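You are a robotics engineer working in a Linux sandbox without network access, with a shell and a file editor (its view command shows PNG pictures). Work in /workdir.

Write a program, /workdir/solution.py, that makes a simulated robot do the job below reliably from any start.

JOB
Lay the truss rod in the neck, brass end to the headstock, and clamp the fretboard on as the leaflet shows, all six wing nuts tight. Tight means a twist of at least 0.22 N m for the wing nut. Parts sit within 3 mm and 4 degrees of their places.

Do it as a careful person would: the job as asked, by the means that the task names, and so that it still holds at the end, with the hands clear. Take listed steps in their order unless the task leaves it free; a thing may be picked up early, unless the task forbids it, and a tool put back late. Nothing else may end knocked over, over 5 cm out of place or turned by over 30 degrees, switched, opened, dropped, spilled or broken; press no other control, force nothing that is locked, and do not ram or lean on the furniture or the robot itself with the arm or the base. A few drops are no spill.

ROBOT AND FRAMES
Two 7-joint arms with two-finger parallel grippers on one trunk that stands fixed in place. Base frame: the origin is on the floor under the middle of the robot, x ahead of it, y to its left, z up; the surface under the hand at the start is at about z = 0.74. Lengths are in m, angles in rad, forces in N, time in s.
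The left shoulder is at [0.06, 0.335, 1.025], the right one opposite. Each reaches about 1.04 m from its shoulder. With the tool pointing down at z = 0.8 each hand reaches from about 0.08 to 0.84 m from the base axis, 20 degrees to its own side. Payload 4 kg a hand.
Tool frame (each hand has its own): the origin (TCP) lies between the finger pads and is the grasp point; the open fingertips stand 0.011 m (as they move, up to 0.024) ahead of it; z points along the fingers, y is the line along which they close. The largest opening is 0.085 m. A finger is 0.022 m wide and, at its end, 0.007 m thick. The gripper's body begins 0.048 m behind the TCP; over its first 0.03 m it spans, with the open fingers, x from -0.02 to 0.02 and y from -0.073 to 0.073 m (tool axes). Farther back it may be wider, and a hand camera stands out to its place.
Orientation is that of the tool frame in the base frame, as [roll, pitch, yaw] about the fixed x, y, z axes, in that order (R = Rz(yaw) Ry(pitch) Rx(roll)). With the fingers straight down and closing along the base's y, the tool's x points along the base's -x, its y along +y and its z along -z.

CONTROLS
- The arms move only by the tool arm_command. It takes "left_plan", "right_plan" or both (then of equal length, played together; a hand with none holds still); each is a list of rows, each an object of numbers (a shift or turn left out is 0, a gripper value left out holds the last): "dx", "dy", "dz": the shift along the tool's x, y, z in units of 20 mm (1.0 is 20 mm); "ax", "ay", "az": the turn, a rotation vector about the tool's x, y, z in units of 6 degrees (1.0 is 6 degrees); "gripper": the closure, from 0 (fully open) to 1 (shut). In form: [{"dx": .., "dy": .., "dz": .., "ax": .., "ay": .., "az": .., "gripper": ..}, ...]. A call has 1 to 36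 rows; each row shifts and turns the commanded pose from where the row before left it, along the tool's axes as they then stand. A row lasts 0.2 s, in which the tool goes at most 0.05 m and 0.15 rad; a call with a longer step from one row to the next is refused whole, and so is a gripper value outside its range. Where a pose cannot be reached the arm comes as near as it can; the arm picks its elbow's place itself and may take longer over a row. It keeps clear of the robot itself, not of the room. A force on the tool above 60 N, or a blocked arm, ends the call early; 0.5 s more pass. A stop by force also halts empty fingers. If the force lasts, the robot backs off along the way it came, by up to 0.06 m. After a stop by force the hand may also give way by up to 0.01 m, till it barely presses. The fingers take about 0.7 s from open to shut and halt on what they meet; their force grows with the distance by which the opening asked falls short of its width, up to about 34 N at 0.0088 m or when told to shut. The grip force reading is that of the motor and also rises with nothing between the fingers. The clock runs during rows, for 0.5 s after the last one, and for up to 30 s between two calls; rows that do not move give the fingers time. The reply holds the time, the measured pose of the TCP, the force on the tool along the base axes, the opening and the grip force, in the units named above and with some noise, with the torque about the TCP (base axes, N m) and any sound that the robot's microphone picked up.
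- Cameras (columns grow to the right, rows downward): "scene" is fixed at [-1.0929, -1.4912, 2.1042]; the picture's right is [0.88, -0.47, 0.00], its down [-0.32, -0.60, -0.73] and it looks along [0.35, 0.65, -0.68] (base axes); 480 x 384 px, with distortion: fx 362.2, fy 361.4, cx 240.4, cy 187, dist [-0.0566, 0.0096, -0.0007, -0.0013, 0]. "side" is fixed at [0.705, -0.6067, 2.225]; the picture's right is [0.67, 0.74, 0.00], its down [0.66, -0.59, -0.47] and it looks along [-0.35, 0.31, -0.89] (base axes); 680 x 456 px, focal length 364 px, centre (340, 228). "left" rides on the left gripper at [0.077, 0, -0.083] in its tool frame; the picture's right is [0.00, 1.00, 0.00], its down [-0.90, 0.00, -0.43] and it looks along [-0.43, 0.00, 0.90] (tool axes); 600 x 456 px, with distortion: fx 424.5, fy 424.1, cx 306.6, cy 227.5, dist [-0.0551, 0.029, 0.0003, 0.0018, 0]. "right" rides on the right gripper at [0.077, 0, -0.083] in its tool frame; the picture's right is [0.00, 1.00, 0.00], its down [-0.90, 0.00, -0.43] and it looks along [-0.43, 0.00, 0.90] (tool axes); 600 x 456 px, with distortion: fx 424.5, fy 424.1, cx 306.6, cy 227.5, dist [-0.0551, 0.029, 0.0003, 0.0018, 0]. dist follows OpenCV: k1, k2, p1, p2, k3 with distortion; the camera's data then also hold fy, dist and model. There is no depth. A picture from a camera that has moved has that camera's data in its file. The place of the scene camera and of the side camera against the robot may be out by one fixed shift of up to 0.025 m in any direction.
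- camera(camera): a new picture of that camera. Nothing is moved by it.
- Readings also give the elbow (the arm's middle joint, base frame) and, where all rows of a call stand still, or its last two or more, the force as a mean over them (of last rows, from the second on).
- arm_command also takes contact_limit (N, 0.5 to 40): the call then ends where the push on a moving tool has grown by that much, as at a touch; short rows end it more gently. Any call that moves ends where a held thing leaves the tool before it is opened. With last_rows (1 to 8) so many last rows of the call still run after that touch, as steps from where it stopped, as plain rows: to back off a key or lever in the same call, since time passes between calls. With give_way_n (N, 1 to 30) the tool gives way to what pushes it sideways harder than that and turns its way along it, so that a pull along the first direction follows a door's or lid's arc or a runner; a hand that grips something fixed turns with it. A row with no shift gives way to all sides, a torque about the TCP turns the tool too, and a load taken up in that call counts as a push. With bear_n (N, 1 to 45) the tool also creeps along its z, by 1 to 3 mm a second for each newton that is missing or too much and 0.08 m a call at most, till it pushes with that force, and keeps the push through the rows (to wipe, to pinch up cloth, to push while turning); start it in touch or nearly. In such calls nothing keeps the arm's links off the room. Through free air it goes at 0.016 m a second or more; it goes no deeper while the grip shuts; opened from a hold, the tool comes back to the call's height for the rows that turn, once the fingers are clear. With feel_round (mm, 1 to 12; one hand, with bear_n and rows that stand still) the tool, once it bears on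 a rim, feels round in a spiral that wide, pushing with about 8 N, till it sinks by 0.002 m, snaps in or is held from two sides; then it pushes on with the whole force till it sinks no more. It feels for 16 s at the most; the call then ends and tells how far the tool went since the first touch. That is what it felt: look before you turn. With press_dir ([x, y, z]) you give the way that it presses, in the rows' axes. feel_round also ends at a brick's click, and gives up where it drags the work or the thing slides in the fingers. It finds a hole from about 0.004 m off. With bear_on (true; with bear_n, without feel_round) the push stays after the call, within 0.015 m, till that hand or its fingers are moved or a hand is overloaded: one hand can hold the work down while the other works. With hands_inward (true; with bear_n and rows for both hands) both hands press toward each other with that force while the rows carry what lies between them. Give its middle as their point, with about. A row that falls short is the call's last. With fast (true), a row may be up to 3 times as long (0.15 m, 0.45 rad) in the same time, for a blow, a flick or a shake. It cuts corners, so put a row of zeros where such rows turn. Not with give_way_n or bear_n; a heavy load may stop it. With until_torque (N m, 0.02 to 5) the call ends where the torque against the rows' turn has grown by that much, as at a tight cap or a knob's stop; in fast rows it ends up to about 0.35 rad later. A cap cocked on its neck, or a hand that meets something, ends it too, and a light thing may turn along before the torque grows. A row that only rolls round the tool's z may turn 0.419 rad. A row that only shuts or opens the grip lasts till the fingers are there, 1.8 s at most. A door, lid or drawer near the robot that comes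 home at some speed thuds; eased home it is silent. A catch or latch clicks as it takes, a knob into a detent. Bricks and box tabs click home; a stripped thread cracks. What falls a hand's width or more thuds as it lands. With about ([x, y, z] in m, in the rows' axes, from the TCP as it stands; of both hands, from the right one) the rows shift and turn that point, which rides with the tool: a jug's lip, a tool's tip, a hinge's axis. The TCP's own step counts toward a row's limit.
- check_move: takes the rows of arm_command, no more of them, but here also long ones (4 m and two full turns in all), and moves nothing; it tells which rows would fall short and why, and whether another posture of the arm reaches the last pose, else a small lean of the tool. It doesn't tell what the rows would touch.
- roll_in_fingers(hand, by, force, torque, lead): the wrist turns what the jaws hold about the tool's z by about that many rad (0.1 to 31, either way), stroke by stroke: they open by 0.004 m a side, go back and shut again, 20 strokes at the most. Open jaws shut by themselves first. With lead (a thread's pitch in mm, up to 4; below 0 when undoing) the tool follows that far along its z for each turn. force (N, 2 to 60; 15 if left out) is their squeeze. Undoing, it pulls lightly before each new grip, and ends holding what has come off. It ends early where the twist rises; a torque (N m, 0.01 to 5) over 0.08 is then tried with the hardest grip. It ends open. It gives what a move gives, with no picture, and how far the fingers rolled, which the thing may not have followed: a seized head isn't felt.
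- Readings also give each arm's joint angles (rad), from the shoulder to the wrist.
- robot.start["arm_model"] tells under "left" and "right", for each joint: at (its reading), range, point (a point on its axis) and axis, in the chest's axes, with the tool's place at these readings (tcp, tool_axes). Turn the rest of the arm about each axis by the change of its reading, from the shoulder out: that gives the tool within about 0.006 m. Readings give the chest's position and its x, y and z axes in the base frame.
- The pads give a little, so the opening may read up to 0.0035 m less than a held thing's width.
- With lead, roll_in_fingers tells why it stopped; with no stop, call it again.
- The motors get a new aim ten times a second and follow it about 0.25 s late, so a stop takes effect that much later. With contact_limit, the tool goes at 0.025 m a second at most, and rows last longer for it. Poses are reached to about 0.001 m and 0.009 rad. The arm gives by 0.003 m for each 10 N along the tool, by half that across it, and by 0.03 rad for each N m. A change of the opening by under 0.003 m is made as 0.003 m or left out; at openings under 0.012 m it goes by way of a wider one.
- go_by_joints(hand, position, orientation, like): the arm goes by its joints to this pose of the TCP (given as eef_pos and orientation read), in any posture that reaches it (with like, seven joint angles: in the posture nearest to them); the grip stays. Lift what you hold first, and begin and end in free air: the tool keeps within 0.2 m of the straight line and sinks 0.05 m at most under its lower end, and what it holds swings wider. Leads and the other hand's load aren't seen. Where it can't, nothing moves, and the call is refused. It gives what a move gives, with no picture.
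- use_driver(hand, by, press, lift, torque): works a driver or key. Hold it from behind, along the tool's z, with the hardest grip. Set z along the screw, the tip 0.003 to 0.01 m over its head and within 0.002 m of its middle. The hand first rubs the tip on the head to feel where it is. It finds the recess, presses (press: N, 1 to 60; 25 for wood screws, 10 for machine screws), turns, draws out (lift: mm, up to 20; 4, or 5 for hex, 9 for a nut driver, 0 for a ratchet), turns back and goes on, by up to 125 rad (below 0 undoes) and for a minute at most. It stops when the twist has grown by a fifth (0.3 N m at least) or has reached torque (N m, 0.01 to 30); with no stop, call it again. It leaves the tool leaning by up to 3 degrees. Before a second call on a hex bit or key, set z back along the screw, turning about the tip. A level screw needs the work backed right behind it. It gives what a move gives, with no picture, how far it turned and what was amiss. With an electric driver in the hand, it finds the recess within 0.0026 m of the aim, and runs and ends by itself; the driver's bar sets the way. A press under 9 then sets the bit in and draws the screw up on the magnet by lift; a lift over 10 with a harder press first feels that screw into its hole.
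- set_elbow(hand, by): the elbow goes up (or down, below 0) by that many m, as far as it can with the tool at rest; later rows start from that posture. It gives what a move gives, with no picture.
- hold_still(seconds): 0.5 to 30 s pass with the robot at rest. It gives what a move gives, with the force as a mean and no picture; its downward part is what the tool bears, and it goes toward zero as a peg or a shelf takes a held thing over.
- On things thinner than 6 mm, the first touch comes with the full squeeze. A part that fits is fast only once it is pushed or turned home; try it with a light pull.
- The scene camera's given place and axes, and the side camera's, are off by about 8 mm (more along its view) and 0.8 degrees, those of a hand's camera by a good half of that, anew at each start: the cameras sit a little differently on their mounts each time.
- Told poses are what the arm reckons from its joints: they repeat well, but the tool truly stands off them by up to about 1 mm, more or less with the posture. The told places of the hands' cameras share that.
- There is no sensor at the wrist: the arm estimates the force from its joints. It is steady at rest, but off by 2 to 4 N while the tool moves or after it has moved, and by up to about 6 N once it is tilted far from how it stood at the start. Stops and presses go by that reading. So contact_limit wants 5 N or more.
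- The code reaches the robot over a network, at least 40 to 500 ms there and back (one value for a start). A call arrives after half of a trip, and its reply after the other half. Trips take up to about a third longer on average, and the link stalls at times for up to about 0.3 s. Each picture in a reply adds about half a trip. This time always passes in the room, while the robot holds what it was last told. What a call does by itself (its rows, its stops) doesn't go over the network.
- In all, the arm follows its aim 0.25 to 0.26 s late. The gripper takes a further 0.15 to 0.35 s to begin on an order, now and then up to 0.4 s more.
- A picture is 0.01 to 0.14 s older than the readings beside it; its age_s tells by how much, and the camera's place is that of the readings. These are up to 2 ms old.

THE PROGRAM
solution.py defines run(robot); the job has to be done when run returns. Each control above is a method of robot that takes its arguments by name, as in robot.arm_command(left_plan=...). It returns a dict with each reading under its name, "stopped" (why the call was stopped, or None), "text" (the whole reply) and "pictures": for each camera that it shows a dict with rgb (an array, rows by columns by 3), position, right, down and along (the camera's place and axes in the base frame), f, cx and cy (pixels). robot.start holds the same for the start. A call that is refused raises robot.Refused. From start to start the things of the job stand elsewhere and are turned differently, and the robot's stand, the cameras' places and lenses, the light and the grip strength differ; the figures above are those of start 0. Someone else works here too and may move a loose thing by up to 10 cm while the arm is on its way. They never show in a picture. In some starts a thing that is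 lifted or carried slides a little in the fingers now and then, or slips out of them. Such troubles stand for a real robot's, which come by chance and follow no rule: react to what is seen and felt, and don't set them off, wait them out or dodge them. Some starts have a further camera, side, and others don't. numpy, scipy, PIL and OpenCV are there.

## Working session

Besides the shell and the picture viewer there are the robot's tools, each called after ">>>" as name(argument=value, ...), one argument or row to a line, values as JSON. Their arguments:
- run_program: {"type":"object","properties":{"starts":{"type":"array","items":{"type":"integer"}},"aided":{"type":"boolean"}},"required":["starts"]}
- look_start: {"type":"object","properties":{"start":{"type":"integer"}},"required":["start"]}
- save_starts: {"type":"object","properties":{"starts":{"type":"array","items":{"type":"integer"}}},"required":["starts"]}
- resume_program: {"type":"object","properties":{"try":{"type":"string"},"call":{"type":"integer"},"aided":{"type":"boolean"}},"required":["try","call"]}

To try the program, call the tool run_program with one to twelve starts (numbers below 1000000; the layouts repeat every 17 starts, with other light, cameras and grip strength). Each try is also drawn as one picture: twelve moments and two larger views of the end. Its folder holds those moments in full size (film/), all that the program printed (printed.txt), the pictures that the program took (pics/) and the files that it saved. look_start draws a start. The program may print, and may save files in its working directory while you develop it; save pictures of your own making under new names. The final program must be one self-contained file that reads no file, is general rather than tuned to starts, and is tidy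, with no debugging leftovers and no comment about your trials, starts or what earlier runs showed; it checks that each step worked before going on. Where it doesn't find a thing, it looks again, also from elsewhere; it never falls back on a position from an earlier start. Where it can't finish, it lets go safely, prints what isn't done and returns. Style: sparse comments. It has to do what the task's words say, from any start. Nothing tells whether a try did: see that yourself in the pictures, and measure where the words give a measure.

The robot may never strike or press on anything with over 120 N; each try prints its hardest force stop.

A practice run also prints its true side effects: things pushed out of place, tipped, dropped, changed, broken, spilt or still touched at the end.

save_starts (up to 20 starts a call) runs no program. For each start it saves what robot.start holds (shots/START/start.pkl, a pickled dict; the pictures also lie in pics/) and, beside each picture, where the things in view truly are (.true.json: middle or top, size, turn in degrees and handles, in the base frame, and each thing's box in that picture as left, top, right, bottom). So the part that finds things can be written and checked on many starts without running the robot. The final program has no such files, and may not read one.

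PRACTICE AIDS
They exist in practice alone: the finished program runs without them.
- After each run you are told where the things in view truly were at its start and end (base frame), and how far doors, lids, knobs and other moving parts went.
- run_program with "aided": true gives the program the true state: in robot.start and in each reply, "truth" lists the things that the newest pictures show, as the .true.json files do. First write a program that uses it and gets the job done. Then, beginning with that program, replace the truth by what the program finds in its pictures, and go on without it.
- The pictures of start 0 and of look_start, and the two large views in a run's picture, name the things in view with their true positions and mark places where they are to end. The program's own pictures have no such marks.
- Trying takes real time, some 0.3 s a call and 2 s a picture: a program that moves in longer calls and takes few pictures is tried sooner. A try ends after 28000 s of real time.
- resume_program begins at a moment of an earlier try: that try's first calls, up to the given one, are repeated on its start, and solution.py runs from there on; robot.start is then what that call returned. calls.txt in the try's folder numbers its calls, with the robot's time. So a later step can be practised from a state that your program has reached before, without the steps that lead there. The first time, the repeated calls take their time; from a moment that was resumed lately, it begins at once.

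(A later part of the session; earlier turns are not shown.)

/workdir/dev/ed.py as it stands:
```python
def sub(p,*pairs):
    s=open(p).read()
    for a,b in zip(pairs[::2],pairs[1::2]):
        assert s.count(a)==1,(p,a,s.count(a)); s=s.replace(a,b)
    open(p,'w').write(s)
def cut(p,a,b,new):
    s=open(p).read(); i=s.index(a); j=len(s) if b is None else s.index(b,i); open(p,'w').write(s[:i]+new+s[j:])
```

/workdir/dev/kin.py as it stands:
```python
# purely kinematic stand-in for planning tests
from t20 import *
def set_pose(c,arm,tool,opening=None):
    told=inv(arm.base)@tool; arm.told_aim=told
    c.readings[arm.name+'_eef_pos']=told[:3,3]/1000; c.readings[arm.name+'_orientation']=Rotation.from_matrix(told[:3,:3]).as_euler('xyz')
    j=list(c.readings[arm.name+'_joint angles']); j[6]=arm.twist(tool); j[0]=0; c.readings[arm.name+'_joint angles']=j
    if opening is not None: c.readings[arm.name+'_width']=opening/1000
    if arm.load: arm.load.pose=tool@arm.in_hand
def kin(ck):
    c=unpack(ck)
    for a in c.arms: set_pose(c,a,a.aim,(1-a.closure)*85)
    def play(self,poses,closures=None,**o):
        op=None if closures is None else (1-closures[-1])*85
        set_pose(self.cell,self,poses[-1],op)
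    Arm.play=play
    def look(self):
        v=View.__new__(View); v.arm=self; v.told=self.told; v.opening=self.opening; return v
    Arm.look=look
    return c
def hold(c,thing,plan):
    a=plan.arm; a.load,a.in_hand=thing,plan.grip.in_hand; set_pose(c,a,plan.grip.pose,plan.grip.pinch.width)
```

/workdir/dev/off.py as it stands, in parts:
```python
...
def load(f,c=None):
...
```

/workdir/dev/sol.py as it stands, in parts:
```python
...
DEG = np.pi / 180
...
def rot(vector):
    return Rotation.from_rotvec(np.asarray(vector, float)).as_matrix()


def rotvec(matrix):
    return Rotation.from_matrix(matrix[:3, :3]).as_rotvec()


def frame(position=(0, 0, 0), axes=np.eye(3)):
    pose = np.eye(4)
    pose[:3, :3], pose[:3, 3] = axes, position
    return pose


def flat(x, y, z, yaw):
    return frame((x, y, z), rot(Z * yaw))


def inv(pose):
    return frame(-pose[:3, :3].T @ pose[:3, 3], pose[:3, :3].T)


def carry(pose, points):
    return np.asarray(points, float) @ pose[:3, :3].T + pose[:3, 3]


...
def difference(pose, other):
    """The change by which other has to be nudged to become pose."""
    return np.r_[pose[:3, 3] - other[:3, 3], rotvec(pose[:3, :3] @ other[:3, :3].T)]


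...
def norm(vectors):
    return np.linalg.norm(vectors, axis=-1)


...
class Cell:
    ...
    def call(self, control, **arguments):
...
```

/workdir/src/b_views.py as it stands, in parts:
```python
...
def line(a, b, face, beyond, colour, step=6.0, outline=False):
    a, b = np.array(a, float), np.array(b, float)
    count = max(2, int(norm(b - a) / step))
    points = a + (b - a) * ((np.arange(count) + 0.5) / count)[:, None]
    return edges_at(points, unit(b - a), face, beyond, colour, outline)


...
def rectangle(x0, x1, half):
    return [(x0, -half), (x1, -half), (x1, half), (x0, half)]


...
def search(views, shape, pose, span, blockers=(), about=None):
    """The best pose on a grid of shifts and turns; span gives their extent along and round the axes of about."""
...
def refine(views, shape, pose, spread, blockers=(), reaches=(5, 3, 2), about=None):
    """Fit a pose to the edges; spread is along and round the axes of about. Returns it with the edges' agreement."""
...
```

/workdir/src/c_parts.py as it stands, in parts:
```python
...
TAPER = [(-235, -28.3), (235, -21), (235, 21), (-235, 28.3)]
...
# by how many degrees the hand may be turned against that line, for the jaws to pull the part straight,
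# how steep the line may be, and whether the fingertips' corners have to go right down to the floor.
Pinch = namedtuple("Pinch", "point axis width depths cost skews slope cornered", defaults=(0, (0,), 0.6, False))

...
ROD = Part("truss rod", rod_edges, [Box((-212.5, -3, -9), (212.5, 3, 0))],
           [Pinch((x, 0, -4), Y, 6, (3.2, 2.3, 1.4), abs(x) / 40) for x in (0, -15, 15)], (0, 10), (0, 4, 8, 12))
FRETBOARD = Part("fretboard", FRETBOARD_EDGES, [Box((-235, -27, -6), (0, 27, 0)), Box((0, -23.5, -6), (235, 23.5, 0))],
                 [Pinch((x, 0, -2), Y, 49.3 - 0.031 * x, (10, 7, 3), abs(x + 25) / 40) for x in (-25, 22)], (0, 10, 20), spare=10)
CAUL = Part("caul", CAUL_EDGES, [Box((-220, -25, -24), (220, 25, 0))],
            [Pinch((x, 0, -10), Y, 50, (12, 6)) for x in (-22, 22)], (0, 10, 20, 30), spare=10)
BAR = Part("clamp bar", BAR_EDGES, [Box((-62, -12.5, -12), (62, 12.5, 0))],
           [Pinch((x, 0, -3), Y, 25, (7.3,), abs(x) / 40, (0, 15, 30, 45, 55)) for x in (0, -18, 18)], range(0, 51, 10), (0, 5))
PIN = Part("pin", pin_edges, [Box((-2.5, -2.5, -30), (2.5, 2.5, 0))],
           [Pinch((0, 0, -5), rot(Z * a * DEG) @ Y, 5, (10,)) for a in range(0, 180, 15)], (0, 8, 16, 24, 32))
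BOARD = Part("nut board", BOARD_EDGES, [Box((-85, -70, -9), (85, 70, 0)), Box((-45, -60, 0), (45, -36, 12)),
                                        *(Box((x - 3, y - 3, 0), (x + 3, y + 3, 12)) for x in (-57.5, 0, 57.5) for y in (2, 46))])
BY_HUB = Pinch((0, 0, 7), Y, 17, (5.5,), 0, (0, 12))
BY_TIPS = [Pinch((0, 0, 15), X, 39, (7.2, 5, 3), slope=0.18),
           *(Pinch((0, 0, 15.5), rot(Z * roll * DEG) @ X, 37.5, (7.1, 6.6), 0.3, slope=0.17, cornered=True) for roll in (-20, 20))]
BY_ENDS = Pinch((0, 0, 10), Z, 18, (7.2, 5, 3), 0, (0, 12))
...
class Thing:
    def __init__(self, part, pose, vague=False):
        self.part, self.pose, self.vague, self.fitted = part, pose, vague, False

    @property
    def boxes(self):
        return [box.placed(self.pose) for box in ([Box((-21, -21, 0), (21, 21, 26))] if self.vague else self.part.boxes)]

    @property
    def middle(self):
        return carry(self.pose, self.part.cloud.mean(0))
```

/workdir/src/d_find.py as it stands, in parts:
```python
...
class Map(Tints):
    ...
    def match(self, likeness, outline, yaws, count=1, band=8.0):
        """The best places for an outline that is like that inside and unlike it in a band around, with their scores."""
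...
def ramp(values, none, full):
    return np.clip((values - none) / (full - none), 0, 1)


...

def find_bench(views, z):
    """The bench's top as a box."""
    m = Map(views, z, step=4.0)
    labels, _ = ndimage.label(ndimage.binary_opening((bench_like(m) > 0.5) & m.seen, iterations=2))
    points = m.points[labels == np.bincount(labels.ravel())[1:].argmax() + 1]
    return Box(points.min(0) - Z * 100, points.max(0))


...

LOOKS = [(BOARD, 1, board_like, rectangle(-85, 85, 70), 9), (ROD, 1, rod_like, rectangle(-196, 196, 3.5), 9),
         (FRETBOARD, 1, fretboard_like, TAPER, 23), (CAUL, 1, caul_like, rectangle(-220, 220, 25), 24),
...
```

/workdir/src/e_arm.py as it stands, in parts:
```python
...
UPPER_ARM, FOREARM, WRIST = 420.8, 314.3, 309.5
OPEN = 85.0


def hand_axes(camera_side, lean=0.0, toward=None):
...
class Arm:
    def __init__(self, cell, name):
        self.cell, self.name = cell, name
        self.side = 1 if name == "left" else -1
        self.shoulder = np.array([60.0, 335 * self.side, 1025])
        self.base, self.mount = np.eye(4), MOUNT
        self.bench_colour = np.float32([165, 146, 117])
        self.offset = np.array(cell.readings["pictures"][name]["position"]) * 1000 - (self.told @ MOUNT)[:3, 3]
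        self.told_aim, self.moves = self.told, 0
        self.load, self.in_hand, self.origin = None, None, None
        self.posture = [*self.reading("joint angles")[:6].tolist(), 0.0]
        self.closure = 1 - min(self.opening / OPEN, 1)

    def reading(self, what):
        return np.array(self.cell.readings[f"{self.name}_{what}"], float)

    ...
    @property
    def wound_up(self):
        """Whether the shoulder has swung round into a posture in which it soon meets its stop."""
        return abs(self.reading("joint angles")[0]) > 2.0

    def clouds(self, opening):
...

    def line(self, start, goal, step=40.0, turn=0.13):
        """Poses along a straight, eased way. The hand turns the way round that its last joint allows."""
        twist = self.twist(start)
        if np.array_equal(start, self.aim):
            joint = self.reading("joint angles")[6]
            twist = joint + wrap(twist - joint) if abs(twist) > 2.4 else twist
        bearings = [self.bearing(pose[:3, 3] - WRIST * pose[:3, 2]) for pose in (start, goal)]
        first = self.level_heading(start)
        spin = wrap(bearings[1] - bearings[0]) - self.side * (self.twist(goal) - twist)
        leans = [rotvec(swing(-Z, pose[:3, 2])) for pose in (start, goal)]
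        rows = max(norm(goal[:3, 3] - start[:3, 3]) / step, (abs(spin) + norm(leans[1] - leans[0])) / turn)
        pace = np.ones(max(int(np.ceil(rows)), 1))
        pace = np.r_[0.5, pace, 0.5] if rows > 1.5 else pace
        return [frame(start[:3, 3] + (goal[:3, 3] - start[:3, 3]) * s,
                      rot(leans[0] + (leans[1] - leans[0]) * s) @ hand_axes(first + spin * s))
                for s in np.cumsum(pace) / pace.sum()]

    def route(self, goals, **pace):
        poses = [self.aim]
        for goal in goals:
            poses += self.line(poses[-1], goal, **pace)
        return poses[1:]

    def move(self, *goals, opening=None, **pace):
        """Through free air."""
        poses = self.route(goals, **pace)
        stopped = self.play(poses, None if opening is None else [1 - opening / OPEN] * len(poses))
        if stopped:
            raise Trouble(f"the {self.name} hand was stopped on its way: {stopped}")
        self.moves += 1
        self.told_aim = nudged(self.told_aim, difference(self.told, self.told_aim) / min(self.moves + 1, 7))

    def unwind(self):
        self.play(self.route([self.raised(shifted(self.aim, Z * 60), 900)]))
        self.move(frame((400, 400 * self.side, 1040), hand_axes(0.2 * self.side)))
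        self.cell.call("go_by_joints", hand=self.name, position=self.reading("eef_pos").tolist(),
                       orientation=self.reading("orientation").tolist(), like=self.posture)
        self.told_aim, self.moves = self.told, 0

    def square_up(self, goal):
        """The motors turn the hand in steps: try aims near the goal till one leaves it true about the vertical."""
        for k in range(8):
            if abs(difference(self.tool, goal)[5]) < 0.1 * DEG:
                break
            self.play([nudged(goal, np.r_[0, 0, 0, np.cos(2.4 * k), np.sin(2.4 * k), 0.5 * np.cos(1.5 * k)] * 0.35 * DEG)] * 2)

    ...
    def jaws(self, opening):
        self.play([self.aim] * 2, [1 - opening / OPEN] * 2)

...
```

```bash
cd /workdir && cut -c1-220 runs/037_start23/log.txt | head -150; nproc; free -g; df -h . | tail -1
```

```text
## step 0 lay_rod call 36 t=82
  [38] take truss rod [758.61 307.95 748.46] yaw 87.4 tilt 0.0 left: width 6 open 18 lean 0 twist 1.6 stretch 701 cost 1.1 -> goal lean 0 twist 1.2
     got width 5.9
   measure truss rod 3 views [np.float64(1.0), np.float64(1.0)] slid 1.5 [-0.09  0.14 -0.88  0.01 -0.13  0.17]
   check truss rod 0.77 0.31 [ 0.02  0.14  0.2   0.02 -0.   -0.02]
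## step 1 put call 60 t=135
  [65] take pin [ 595.64 -235.36  780.7 ] yaw 92.6 tilt 0.0 right: width 5 open 17 lean 0 twist 0.1 stretch 550 cost 0.6 -> goal lean 0 twist 0.1
     got width 4.8
   measure pin 2 views [np.float64(0.67), np.float64(0.75)] slid 1.4 [ 0.35  0.11 -1.31 -0.01 -0.51  0.  ]
   check pin 0.98 0.61 [-0.    0.02 -0.61 -0.05 -0.02 -0.  ]
## step 2 put call 82 t=177
  [86] take pin [ 598.02 -291.2   780.68] yaw 92.6 tilt 0.0 right: width 5 open 17 lean 24 twist -0.0 stretch 411 cost 1.5 -> goal lean 24 twist -0.1
     got width 4.8
   measure pin 2 views [np.float64(0.85), np.float64(0.81)] slid 1.4 [-0.27 -0.01 -1.37 -0.    0.41 -0.  ]
   check pin 1.0 1.66 [ 0.15 -0.24 -1.64  0.04  0.04  0.  ]
## step 3 put call 103 t=221
  [106] take fretboard [682.6  376.98 762.73] yaw 93.1 tilt 0.0 left: width 50 open 60 lean 0 twist 1.5 stretch 627 cost 0.8 -> goal lean 0 twist 1.1
     got width 50.0
   measure fretboard 3 views [np.float64(0.69), np.float64(0.76)] slid 2.0 [ 1.75  0.18 -0.21  0.04  0.14  0.01]
   check fretboard 0.95 0.83 [ 0.    0.27  0.54 -0.06 -0.01  0.02]
## step 4 put call 125 t=281
  [128] take caul [ 670.08 -136.14  762.58] yaw 90.3 tilt 0.0 right: width 50 open 60 lean 0 twist 1.3 stretch 637 cost 1.5 -> goal lean 0 twist 0.9
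     got width 50.0
   measure caul 3 views [np.float64(0.9), np.float64(0.9)] slid 1.4 [-0.12 -0.6  -0.34  0.    0.21 -0.06]
   check caul 0.99 3.38 [-0.47 -0.03 -1.93  0.35  0.02 -0.08]
## step 5 put call 155 t=338
Trying again: the clamp bar can't be taken where it lies.
  [169] take clamp bar [ 737.12 -171.51  751.23] yaw 83.8 tilt 0.0 right: width 25 open 37 lean 0 twist 1.2 stretch 698 cost 0.9 -> goal lean 0 twist -0.5
     got width 24.8
   measure clamp bar 2 views [np.float64(0.81), np.float64(0.8)] slid 0.9 [-0.28  0.31 -0.61  0.02 -0.14  0.05]
   check clamp bar 1.0 0.75 [ 0.51  0.18 -0.44  0.01 -0.03  0.12]
## step 6 put call 186 t=423
  [189] take clamp bar [753.09  13.68 751.25] yaw 97.7 tilt 0.0 left: width 25 open 37 lean 20 twist 1.1 stretch 711 cost 1.7 -> goal lean 20 twist -0.5
     got width 24.8
   measure clamp bar 1 views [np.float64(0.45), np.float64(0.67)] slid 1.7 [-0.99 -0.12 -1.18 -0.02  0.22  0.06]
   check clamp bar 0.94 1.17 [ 0.92 -0.23  0.34  0.   -0.22 -0.05]
## step 7 put call 203 t=466
  [206] take clamp bar [ 837.8  -245.38  751.43] yaw 102.3 tilt 0.0 right: width 25 open 54 lean 30 twist -1.2 stretch 703 cost 4.1 -> goal lean 30 twist -1.1
     got width 24.8
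   measure clamp bar 2 views [np.float64(0.64), np.float64(0.64)] slid 1.5 [ 0.3   0.15 -1.4  -0.09 -0.01  0.29]
   check clamp bar 1.0 0.91 [ 0.36 -0.06 -0.6   0.    0.21 -0.03]
## step 8 start_nut call 223 t=515
  [227] take wing nut [397.84 -79.94 748.27] yaw -92.4 tilt 90.0 left: width 39 open 51 lean 36 twist 1.9 stretch 428 cost 2.5 -> goal lean 54 twist 1.7
     got width 38.9
  [243] take wing nut [337.31 -49.36 739.93] yaw -30.1 tilt 0.0 right: width 17 open 29 lean 0 twist -1.3 stretch 401 cost 0.6 -> goal lean 0 twist -0.0
     got width 16.6
   measure wing nut 1 views [np.float64(0.92), np.float64(0.92)] slid 1.0 [ 0.22 -0.19  0.54  0.    1.15 -0.  ]
   nut on stud [-0.01 -0.11 -3.62] [-1.1 -2.5  4.4]
   turned [ 0.14 -0.28 -4.93] [-3.8 -4.   6.9]
   pulled [ 0.14 -0.28 -4.93] [-2.  -4.2 -0.7]
## step 9 run_down call 255 t=604
## step 10 start_nut call 280 t=697
  [284] take wing nut [ 343.86 -155.26  748.44] yaw 99.7 tilt 90.0 right: width 39 open 51 lean 30 twist -0.3 stretch 504 cost 2.4 -> goal lean 60 twist 1.2
     got width 38.9
  [299] take wing nut [395.6   75.92 740.28] yaw -1.0 tilt 0.0 right: width 17 open 29 lean 0 twist 2.2 stretch 533 cost 0.9 -> goal lean 0 twist 0.0
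     got width 16.6
   measure wing nut 2 views [np.float64(0.75), np.float64(0.78)] slid 1.5 [-0.1  -0.49  0.75 -0.01  1.57  0.  ]
   nut on stud [-0.2  -0.06 -3.6 ] [-3.7 -1.5  3.1]
   turned [ 0.    0.53 -4.8 ] [-4.  -3.1  5.8]
   pulled [-0.02  0.48 -4.8 ] [-0.8 -4.  -0.4]
## step 11 run_down call 315 t=790
   stroke: turned 1.90 T 1.57 opening 21.1 height 0.3
## step 12 start_nut call 346 t=890
  [350] take wing nut [ 339.21 -210.17  748.38] yaw 31.3 tilt 90.0 right: width 39 open 51 lean 36 twist -0.9 stretch 389 cost 2.4 -> goal lean 54 twist 1.9
     got width 38.9
  [364] take wing nut [396.32  -0.5  739.94] yaw 30.9 tilt 0.0 left: width 17 open 29 lean 0 twist -1.3 stretch 478 cost 0.6 -> goal lean 0 twist 0.1
     got width 16.6
   measure wing nut 2 views [np.float64(0.67), np.float64(0.7)] slid 0.6 [ 0.54 -0.08  0.06 -0.   -0.14  0.01]
   nut on stud [ 0.52 -0.14 -3.44] [-0.3 -0.6  6.4]
   turned [ 0.69 -0.17 -4.64] [0.8 1.4 5.2]
   pulled [ 0.64 -0.16 -4.55] [ 3.   0.4 -1.3]
## step 13 run_down call 380 t=977
## step 14 start_nut call 405 t=1065
  [410] take wing nut [ 768.49 -276.64  748.59] yaw 42.6 tilt 90.0 right: width 39 open 51 lean 0 twist -0.9 stretch 722 cost 1.1 -> goal lean 0 twist 0.9
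     got width 38.9
  [424] take wing nut [393.14 -86.41 748.18] yaw -179.5 tilt 90.0 left: width 38 open 50 lean 54 twist 1.2 stretch 369 cost 2.6 -> goal lean 36 twist 0.7
     got width 38.5
  [440] take wing nut [395.25  -0.6  740.06] yaw -29.5 tilt 0.0 left: width 17 open 29 lean 0 twist -0.3 stretch 477 cost 1.1 -> goal lean 0 twist 0.1
     got width 16.6
   measure wing nut 2 views [np.float64(0.79), np.float64(0.79)] slid 0.5 [ 0.33 -0.    0.05  0.   -0.34  0.01]
   nut on stud [ 0.9  -0.85 -3.64] [ 1.6 -2.7  3.5]
   turned [ 0.84  0.14 -4.94] [ 0.3 -1.1  7.3]
   pulled [ 0.88  0.16 -4.94] [ 2.  -0.5  1.9]
## step 15 run_down call 456 t=1206
   stroke: turned 2.01 T 1.65 opening 22.6 height 0.3
## step 16 start_nut call 483 t=1301
  [488] take wing nut [ 496.09 -384.22  748.39] yaw 8.9 tilt 90.0 right: width 39 open 51 lean 36 twist -0.9 stretch 531 cost 2.3 -> goal lean 54 twist 1.9
     got width 38.9
  [502] take wing nut [396.05  -0.75 739.81] yaw 31.1 tilt 0.0 left: width 17 open 29 lean 0 twist -1.3 stretch 478 cost 0.6 -> goal lean 0 twist -0.2
     got width 16.6
   measure wing nut 2 views [np.float64(0.83), np.float64(0.83)] slid 0.9 [ 0.64 -0.27 -0.53 -0.01  0.48  0.02]
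   nut on stud [ 0.98 -0.07 -3.77] [-0.3  0.4  5.1]
   turned [ 0.71  0.41 -5.06] [-0.4  1.4  4.4]
   pulled [ 0.7   0.43 -5.06] [ 1.5  2.1 -2.9]
## step 17 run_down call 518 t=1393
## step 18 start_nut call 543 t=1484
  [548] take wing nut [ 566.46 -387.22  748.35] yaw 3.0 tilt 90.0 right: width 39 open 51 lean 36 twist -1.1 stretch 578 cost 2.4 -> goal lean 54 twist 1.9
     got width 38.9
  [563] take wing nut [395.86  -0.14 739.89] yaw 29.5 tilt 0.0 left: width 17 open 29 lean 0 twist -1.3 stretch 477 cost 0.6 -> goal lean 0 twist -0.1
     got width 16.6
   measure wing nut 1 views [np.float64(0.33), np.float64(0.75)] slid 3.7 [-0.33 -0.42  3.47  0.01  0.62  0.  ]
Trying again: a wing nut has slid in the fingers.
  [590] take wing nut [395.95  -0.08 739.99] yaw 29.4 tilt 0.0 left: width 17 open 29 lean 0 twist -1.3 stretch 477 cost 0.6 -> goal lean 0 twist -0.1
     got width 16.6
   measure wing nut 1 views [np.float64(0.88), np.float64(0.88)] slid 0.9 [ 0.49 -0.27  0.49 -0.    0.8  -0.  ]
   nut on stud [ 0.83  0.39 -3.8 ] [2.4 0.  6.8]
   turned [ 0.8   0.28 -5.  ] [-0.1  2.1  6.5]
   pulled [ 0.88  0.21 -5.  ] [1.1 2.1 0. ]
## step 19 run_down call 603 t=1630
   stroke: turned 1.99 T 1.72 opening 22.6 height 0.3
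## step 20 tighten call 629 t=1719
   stroke: turned 0.44 T 1.44 opening 18.9 height 0.2
## step 21 tighten call 636 t=1734
   stroke: turned 0.64 T 1.34 opening 19.6 height 0.0
## step 22 tighten call 647 t=1749
   stroke: turned 0.54 T 1.48 opening 20.7 height 0.2
## step 23 tighten call 656 t=1769
   stroke: turned 0.89 T 1.31 opening 19.2 height 0.0
## step 24 tighten call 663 t=1781
   stroke: turned 0.43 T 1.47 opening 18.9 height 0.2
## step 25 tighten call 671 t=1797
   stroke: turned 0.83 T 1.71 opening 20.0 height 0.0
## step 26 tighten call 679 t=1811
   stroke: turned 0.56 T 1.48 opening 18.9 height 0.1
## step 27 tighten call 686 t=1826
   stroke: turned 0.54 T 1.35 opening 18.9 height 0.0
## step 28 tighten call 693 t=1838
   stroke: turned 0.56 T 1.54 opening 21.1 height 0.1
## step 29 tighten call 702 t=1858
   stroke: turned 0.64 T 1.64 opening 21.5 height 0.0
END t=1875 calls 711
2
               total        used        free      shared  buff/cache   available
Mem:               3           0           3           0           0           3
Swap:              0           0           0
/dev/vda        252G  3.8G   78G   5% /
```

```bash
cd /workdir && ls runs/037_start23 | grep -v '^v0' ; ls runs/037_start23/film; tail -30 runs/037_start23/calls.txt | cut -c1-200; cat runs/037_start23/printed.txt
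```

```text
calls.txt
ck_00.pkl
ck_01.pkl
ck_02.pkl
ck_03.pkl
ck_04.pkl
ck_05.pkl
ck_06.pkl
ck_07.pkl
ck_08.pkl
ck_10.pkl
ck_12.pkl
ck_14.pkl
ck_16.pkl
ck_18.pkl
film
film.png
log.txt
pics
printed.txt
solution.py
00_0s.png
01_48s.png
02_113s.png
03_167s.png
04_276s.png
05_432s.png
06_668s.png
07_880s.png
08_1091s.png
09_1280s.png
10_1582s.png
11_1875s.png
682 1821.2 s arm_command
683 1822.6 s arm_command
684 1823.4 s arm_command
685 1825.0 s arm_command
686 1825.8 s arm_command
687 1829.6 s arm_command
688 1831.4 s arm_command
689 1833.6 s arm_command
690 1835.0 s arm_command
691 1835.8 s arm_command
692 1837.4 s arm_command
693 1838.4 s arm_command
694 1841.8 s arm_command
695 1848.4 s arm_command
696 1850.2 s arm_command
697 1852.4 s arm_command
698 1853.7 s arm_command
699 1854.5 s arm_command
700 1855.3 s arm_command
701 1856.7 s arm_command
702 1857.7 s arm_command
703 1861.6 s arm_command
704 1863.4 s arm_command
705 1865.6 s arm_command
706 1866.9 s arm_command
707 1867.7 s arm_command
708 1868.5 s arm_command
709 1870.1 s arm_command
710 1870.9 s arm_command
711 1874.9 s arm_command
Trying again: the clamp bar can't be taken where it lies. [158]
Trying again: a wing nut has slid in the fingers. [571]
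END t=1875 calls 711 [711]
```

```bash
cd /workdir && for f in $(grep -l "stroke:" runs/*/log.txt); do echo "$f: $(grep 'stroke:' $f | awk '$7>18.4{printf "%s/%s ", $5,$7}' | cut -c1-170)"; done; cat dev/m9.py dev/m10.py | head -50
```

```text
runs/037_start22/log.txt: 1.18/21.5 0.92/20.8 1.08/19.5 1.07/20.8 1.01/21.5 1.08/20.8 1.06/21.3 1.11/20.0 0.85/18.7 1.19/20.5 0.87/20.0 0.98/20.5 0.97/20.0 
runs/037_start23/log.txt: 1.57/21.1 1.65/22.6 1.72/22.6 1.44/18.9 1.34/19.6 1.48/20.7 1.31/19.2 1.47/18.9 1.71/20.0 1.48/18.9 1.35/18.9 1.54/21.1 1.64/21.5 
def run(robot):
    c=restore(Job,robot); c.tried=[]
    FRETBOARD.pinches=[p._replace(depths=(12,)) for p in FRETBOARD.pinches]
    for part,word in ((FRETBOARD,'fretboard'),(CAUL,'caul')):
        t=c.loose(part)[0]
        for k in range(6):
            try:
                c.locate(t); home=t.pose.copy(); plan=c.plan(t,[shifted(home,Z*0.1)]); c.take(t,plan); a=plan.arm
                for d in (60,-60,60,-60):
                    a.move(shifted(a.aim,Y*d),step=12); a.look(); a.look(); tr=truth(c,word)
                    print('>',word,k,'t %.0f'%c.readings['t'],np.array(tr[0][0])-t.middle,tr[0][1:],'w %.1f'%a.opening) if d<0 else 0
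                c.set_down(a,home)
            except Trouble as e:
                print('>',word,k,e); 
                for a in c.arms: a.load=None
                c.take_stock(c.survey()); t=c.loose(part)[0]
def run(robot):
    c=restore(Job,robot); a=c.right
    nuts=[t for t in c.things if t.part is NUT and t.fitted]
    for t in c.things: t.vague=False
    nut=nuts[1]; p=nut.pose[:3,3].copy(); p[2]=c.jig[2,3]+BAR_TOP
    tool=frame(p+Z*(2.5+fingertip(17)),a.aim[:3,:3]); a.move(shifted(a.aim,Z*25)); a.move(frame(tool[:3,3]+Z*25,hand_axes(heading(a.aim)+np.pi+np.pi/2)))
    a.look(); tr=[t for t in truth(c,'wing nut') if t[0][2]>800]; a.look(); tr=[t for t in truth(c,'wing nut') if t[0][2]>800]; say(tr,p)
    yaw=min(tr,key=lambda t:abs(t[0][0]-p[0]))[1]*DEG; b=a.bearing(p)
    tool=frame(tool[:3,3],hand_axes(b+1.0+wrap(yaw-b-1.0,np.pi))); a.move(shifted(tool,Z*25)); a.move(tool,step=8)
    say('rest',a.torque); a.jaws(0)
    for k in range(14):
        r=a.play(a.turning(0.2,0.2)+a.turning(0.2,0.2)); a.look(); a.look()
        say(k,'hand %.0f'%(heading(a.tool)/DEG),'w %.1f T %.2f'%(a.opening,a.torque),'grip',a.reading('grip_force'),[(t[1],t[3][0]) for t in truth(c,'wing nut') if t[0][2]>800 and abs(t[0][0]-p[0])<9],r)
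        if r or a.opening>33 or a.torque>2.2: break
    a.jaws(50); a.move(shifted(a.aim,Z*25))
```

```bash
cd /workdir && cp -r src data/src_037 && cat > /tmp/e1.py <<'EOF'
import sys; sys.path.insert(0,'dev')
from ed import *
sub('src/b_views.py','''    @property
    def image(self):
        return self.rgb.astype(np.float32) / self.arm.bench_colour
''','''    @functools.cached_property
    def image(self):
        """The picture against the bench's colour. A clipped channel is taken to be as bright as the next one."""
        image = self.rgb.astype(np.float32) / self.arm.bench_colour
        for k in (1, 0):
            clipped = (self.rgb[..., k] >= 250) & (self.rgb[..., 2] < 245)
            image[clipped, k] = image[clipped, k:k + 2].max(1)
        return image
''')
sub('src/c_parts.py',
'''# how steep the line may be, and whether the fingertips' corners have to go right down to the floor.
Pinch = namedtuple("Pinch", "point axis width depths cost skews slope cornered", defaults=(0, (0,), 0.6, False))''',
'''# how steep the line may be, and how much deeper the fingertips' corners go if they have to touch the floor.
Pinch = namedtuple("Pinch", "point axis width depths cost skews slope sink", defaults=(0, (0,), 0.6, 0))''',
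'''Y, 25, (7.3,), abs(x) / 40''','''Y, 25, (7.3, 6.3, 5), abs(x) / 40''',
'''           [Pinch((0, 0, -5), rot(Z * a * DEG) @ Y, 5, (10,)) for a in range(0, 180, 15)], (0, 8, 16, 24, 32))''',
'''           [*(Pinch((0, 0, -5), rot(Z * a * DEG) @ Y, 5, (10,)) for a in range(0, 180, 15)),
            *(Pinch((0, 0, z), Y, 5, (1.3,), sink=1.2) for z in (-4, -26))], range(0, 49, 8))''',
'''BY_HUB = Pinch((0, 0, 7), Y, 17, (5.5,), 0, (0, 12))''','''BY_HUB = Pinch((0, 0, 7), Y, 17, (5.5, 4.5), 0, (0, 12))''',
'''slope=0.17, cornered=True)''','''slope=0.17, sink=1.2)''')
sub('src/d_find.py','''def find_bench(views, z):''','''def brass_like(m):
    return ramp(m.yellow, 0.35, 0.55) * ramp(m.red, 0.5, 0.4)


def find_bench(views, z):''')
cut('src/d_find.py','LOOKS = [',None,'''def fit_lying_pin(views, point, floor, blockers):
    fits = []
    for z, yaw in itertools.product((2.5, 11.5), range(0, 180, 20)):
        middle = flat(*point[:2], floor + z, yaw * DEG)
        start = search(views, PIN.edges, middle @ frame(X * 15, rot(Y * np.pi / 2)), (8, 8, 0, 0, 0, 0.2), blockers, middle)
        middle[:3, 3] = carry(start, -Z * 15)
        fits.append(refine(views, PIN.edges, start, (1, 1, 0.3, 0, 0.01, 0.1), blockers, about=middle))
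    return max(fits, key=lambda fit: fit[1])


# For each flat part: how many there are, its colour, its outline, and the heights at which its top may lie.
LOOKS = [(BOARD, 1, board_like, rectangle(-85, 85, 70), (9,)),
         (ROD, 1, rod_like, rectangle(-196, 196, 3.5), (9, 30, 52)),
         (FRETBOARD, 1, fretboard_like, TAPER, (23, 6, 40, 60)),
         (CAUL, 1, caul_like, rectangle(-220, 220, 25), (24, 50, 82)),
         (BAR, 3, bar_like, rectangle(-62, 62, 12.5), (12, 36, 60, 95))]


def fit_flat(views, part, pose, along, across, turn, blockers=()):
    pose = search(views, part.edges, pose, (along, across, 0, 0, 0, turn), blockers)
    return refine(views, part.edges, pose, (3, 3, 0.7, 0.002, 0.0007, 0.03), blockers)


def fit_askew(views, part, pose, blockers=()):
    """Fit a part that may have come to lie on something else."""
    fits, lever = [fit_flat(views, part, pose, 8, 8, 2 * DEG, blockers)], norm(part.cloud).max()
    for rise, tip in itertools.product((-10, 0, 10), (-12, 0, 12)):
        start = search(views, part.edges, pose @ frame(Z * rise, rot(Y * tip / lever)), (8, 8, 0, 0, 0, 6 / lever), blockers)
        found, share = refine(views, part.edges, start, (3, 3, 5, 0.03, 6 / lever, 3 / lever), blockers, (8, 5, 3, 2))
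        fits.append((found, share - 0.08))
    return max(fits, key=lambda fit: fit[1])


def find_flat(views, maps, part, likeness, outline, yaw, count):
    """Poses of flat parts. They mostly lie along the jig, and level at the first map's height."""
    found, span = [], (10, 6, (1.5 if part.long else 4) * DEG)
    sweeps = ([np.arange(-10, 11)] if part.long else []) + [np.arange(-90, 90, 1.5 if part.long else 4)]
    for (rank, level), turns in ((item, turns) for item in enumerate(maps) for turns in sweeps):
        for start, score in level.match(likeness, outline, yaw + turns * DEG, count + 1):
            if score < 0.25 or any(norm(start[:2, 3] - other[:2, 3]) < 18 for other in found):
                continue
            pose, share = max((fit_flat(views, part, start @ flat(0, 0, 0, turn), *span) for turn in (0, np.pi)), key=lambda fit: fit[1])
            if share < 0.5 and rank:
                pose, share = max((fit_askew(views, part, start @ flat(0, 0, 0, turn)) for turn in (0, np.pi)), key=lambda fit: fit[1])
            if share > 0.5 and all(norm(pose[:2, 3] - other[:2, 3]) > 15 for other in found):
                found.append(pose)
            if len(found) == count:
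                return found
    return found
''')

sub('src/e_arm.py','''OPEN = 85.0
''','''OPEN = 85.0
PLAIN_POSTURE = [0, 0.15, 0, 1.9, 0, 0.25, 0]
''','''        self.posture = [*self.reading("joint angles")[:6].tolist(), 0.0]
''','',
'''    def wound_up(self):
        """Whether the shoulder has swung round into a posture in which it soon meets its stop."""
        return abs(self.reading("joint angles")[0]) > 2.0
''','''    def contorted(self):
        """Whether shoulder or wrist has swung round into a posture in which it soon meets its stop."""
        joints = self.reading("joint angles")
        return np.abs(joints[0:5:2]).max() > 2 or joints[5] < -0.6
''')
cut('src/e_arm.py','    def play(self','    def line(self','''    def rows(self, poses):
        steps = [inv(before) @ pose for before, pose in zip([self.aim, *poses], poses)]
        return [dict(zip(("dx", "dy", "dz", "ax", "ay", "az"), np.r_[step[:3, 3] / 20, rotvec(step) / (6 * DEG)].tolist()))
                for step in steps]

    def can_follow(self, poses):
        some = poses[::-int(np.ceil(len(poses) / 36))][::-1]
        self.cell.call("check_move", **{f"{self.name}_plan": self.rows(some)})
        return "short" not in self.cell.readings["text"]

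    def play(self, poses, opening=None, **options):
        """Send poses as rows. Returns why the motion ended early, or None."""
        for first in range(0, len(poses), 36):
            some = poses[first:first + 36]
            rows = self.rows(some)
            for row, asked in zip(rows, np.broadcast_to(opening, len(poses))[first:]):
                if asked is not None and asked != self.asked:
                    self.asked, row["gripper"] = asked, float(1 - asked / OPEN)
            stopped = self.cell.call("arm_command", **{f"{self.name}_plan": rows}, **options)
            self.told_aim = inv(self.base) @ some[-1]
            if self.load:
                self.load.pose = self.tool @ self.in_hand
            if stopped and "left the tool" in stopped:
                self.load = None
            lag = difference(self.told, self.told_aim)
            if stopped or "bear_n" in options or norm(lag[:3]) > 8 or norm(lag[3:]) > 4 * DEG:
                self.told_aim, self.moves = self.told, 0
                if stopped or "bear_n" not in options:
                    return stopped or "the arm fell short"
        return None

''')
sub('src/e_arm.py','''        self.closure = 1 - min(self.opening / OPEN, 1)
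''','''        self.asked = None
''','''        poses = self.route(goals, **pace)
        stopped = self.play(poses, None if opening is None else [1 - opening / OPEN] * len(poses))
''','''        stopped = self.play(self.route(goals, **pace), opening)
''','''self.play([self.aim] * 2, [1 - opening / OPEN] * 2)''','''self.play([self.aim] * 2, opening)''')
cut('src/e_arm.py','    def unwind(self','    def square_up','''    def take_posture(self, pose, joints):
        told = inv(self.base) @ pose
        self.cell.call("go_by_joints", hand=self.name, position=(told[:3, 3] / 1000).tolist(),
                       orientation=Rotation.from_matrix(told[:3, :3]).as_euler("xyz").tolist(), like=joints)
        self.told_aim, self.moves = self.told, 0

''')
EOF
python3 /tmp/e1.py && grep -n "closure\|wound_up\|cornered\|\.report\|pins_in_board" src/*.py dev/rec.py dev/kin.py | cut -c1-150
```

```text
src/f_cell.py:9:        self.robot, self.readings, self.report = robot, dict(robot.start), ""
src/f_cell.py:13:        self.fixtures, self.things, self.pins_in_board = [], [], list(BOARD_PINS)
src/f_cell.py:21:        self.report = reply["text"]
src/f_cell.py:73:        if arm.wound_up and not long_load:
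src/f_cell.py:205:            self.things += [Thing(PIN, board.pose @ frame(top)) for top in self.pins_in_board]
src/g_handle.py:28:            pad = np.array([low * min(1, pinch.cornered + abs(lean) / (65 * DEG)), 0, fingertip(pinch.width)])
src/g_handle.py:97:        sunk = Z * (BORE * 2 - grip.pinch.depths[0]) * grip.pinch.cornered
src/h_job.py:51:            self.pins_in_board = [top for top in self.pins_in_board if norm(carry(board.pose, top) - place) > 15]
dev/rec.py:16:    if 'sound' in self.report or 'thud' in self.report: print('   [%d] SOUND'%CALLS[0],[l[:100] for l in self.report.split('\n') if 'sou
dev/rec.py:44:    d=pickle.loads(base64.b64decode(STATE)); c=cls.__new__(cls); c.robot=robot; c.readings=dict(robot.start); c.report=''
dev/rec.py:61:def _play2(self,poses,closures=None,**o):
dev/rec.py:62:    r=_play(self,poses,closures,**o)
dev/rec.py:63:    if r=='the arm fell short' or VERBOSE>0 or self.wound_up:
dev/rec.py:65:        if r=='the arm fell short' and 0: print('      ',self.cell.report[:400].split('\n')[0])
dev/kin.py:11:    for a in c.arms: set_pose(c,a,a.aim,(1-a.closure)*85)
dev/kin.py:12:    def play(self,poses,closures=None,**o):
dev/kin.py:13:        op=None if closures is None else (1-closures[-1])*85
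```

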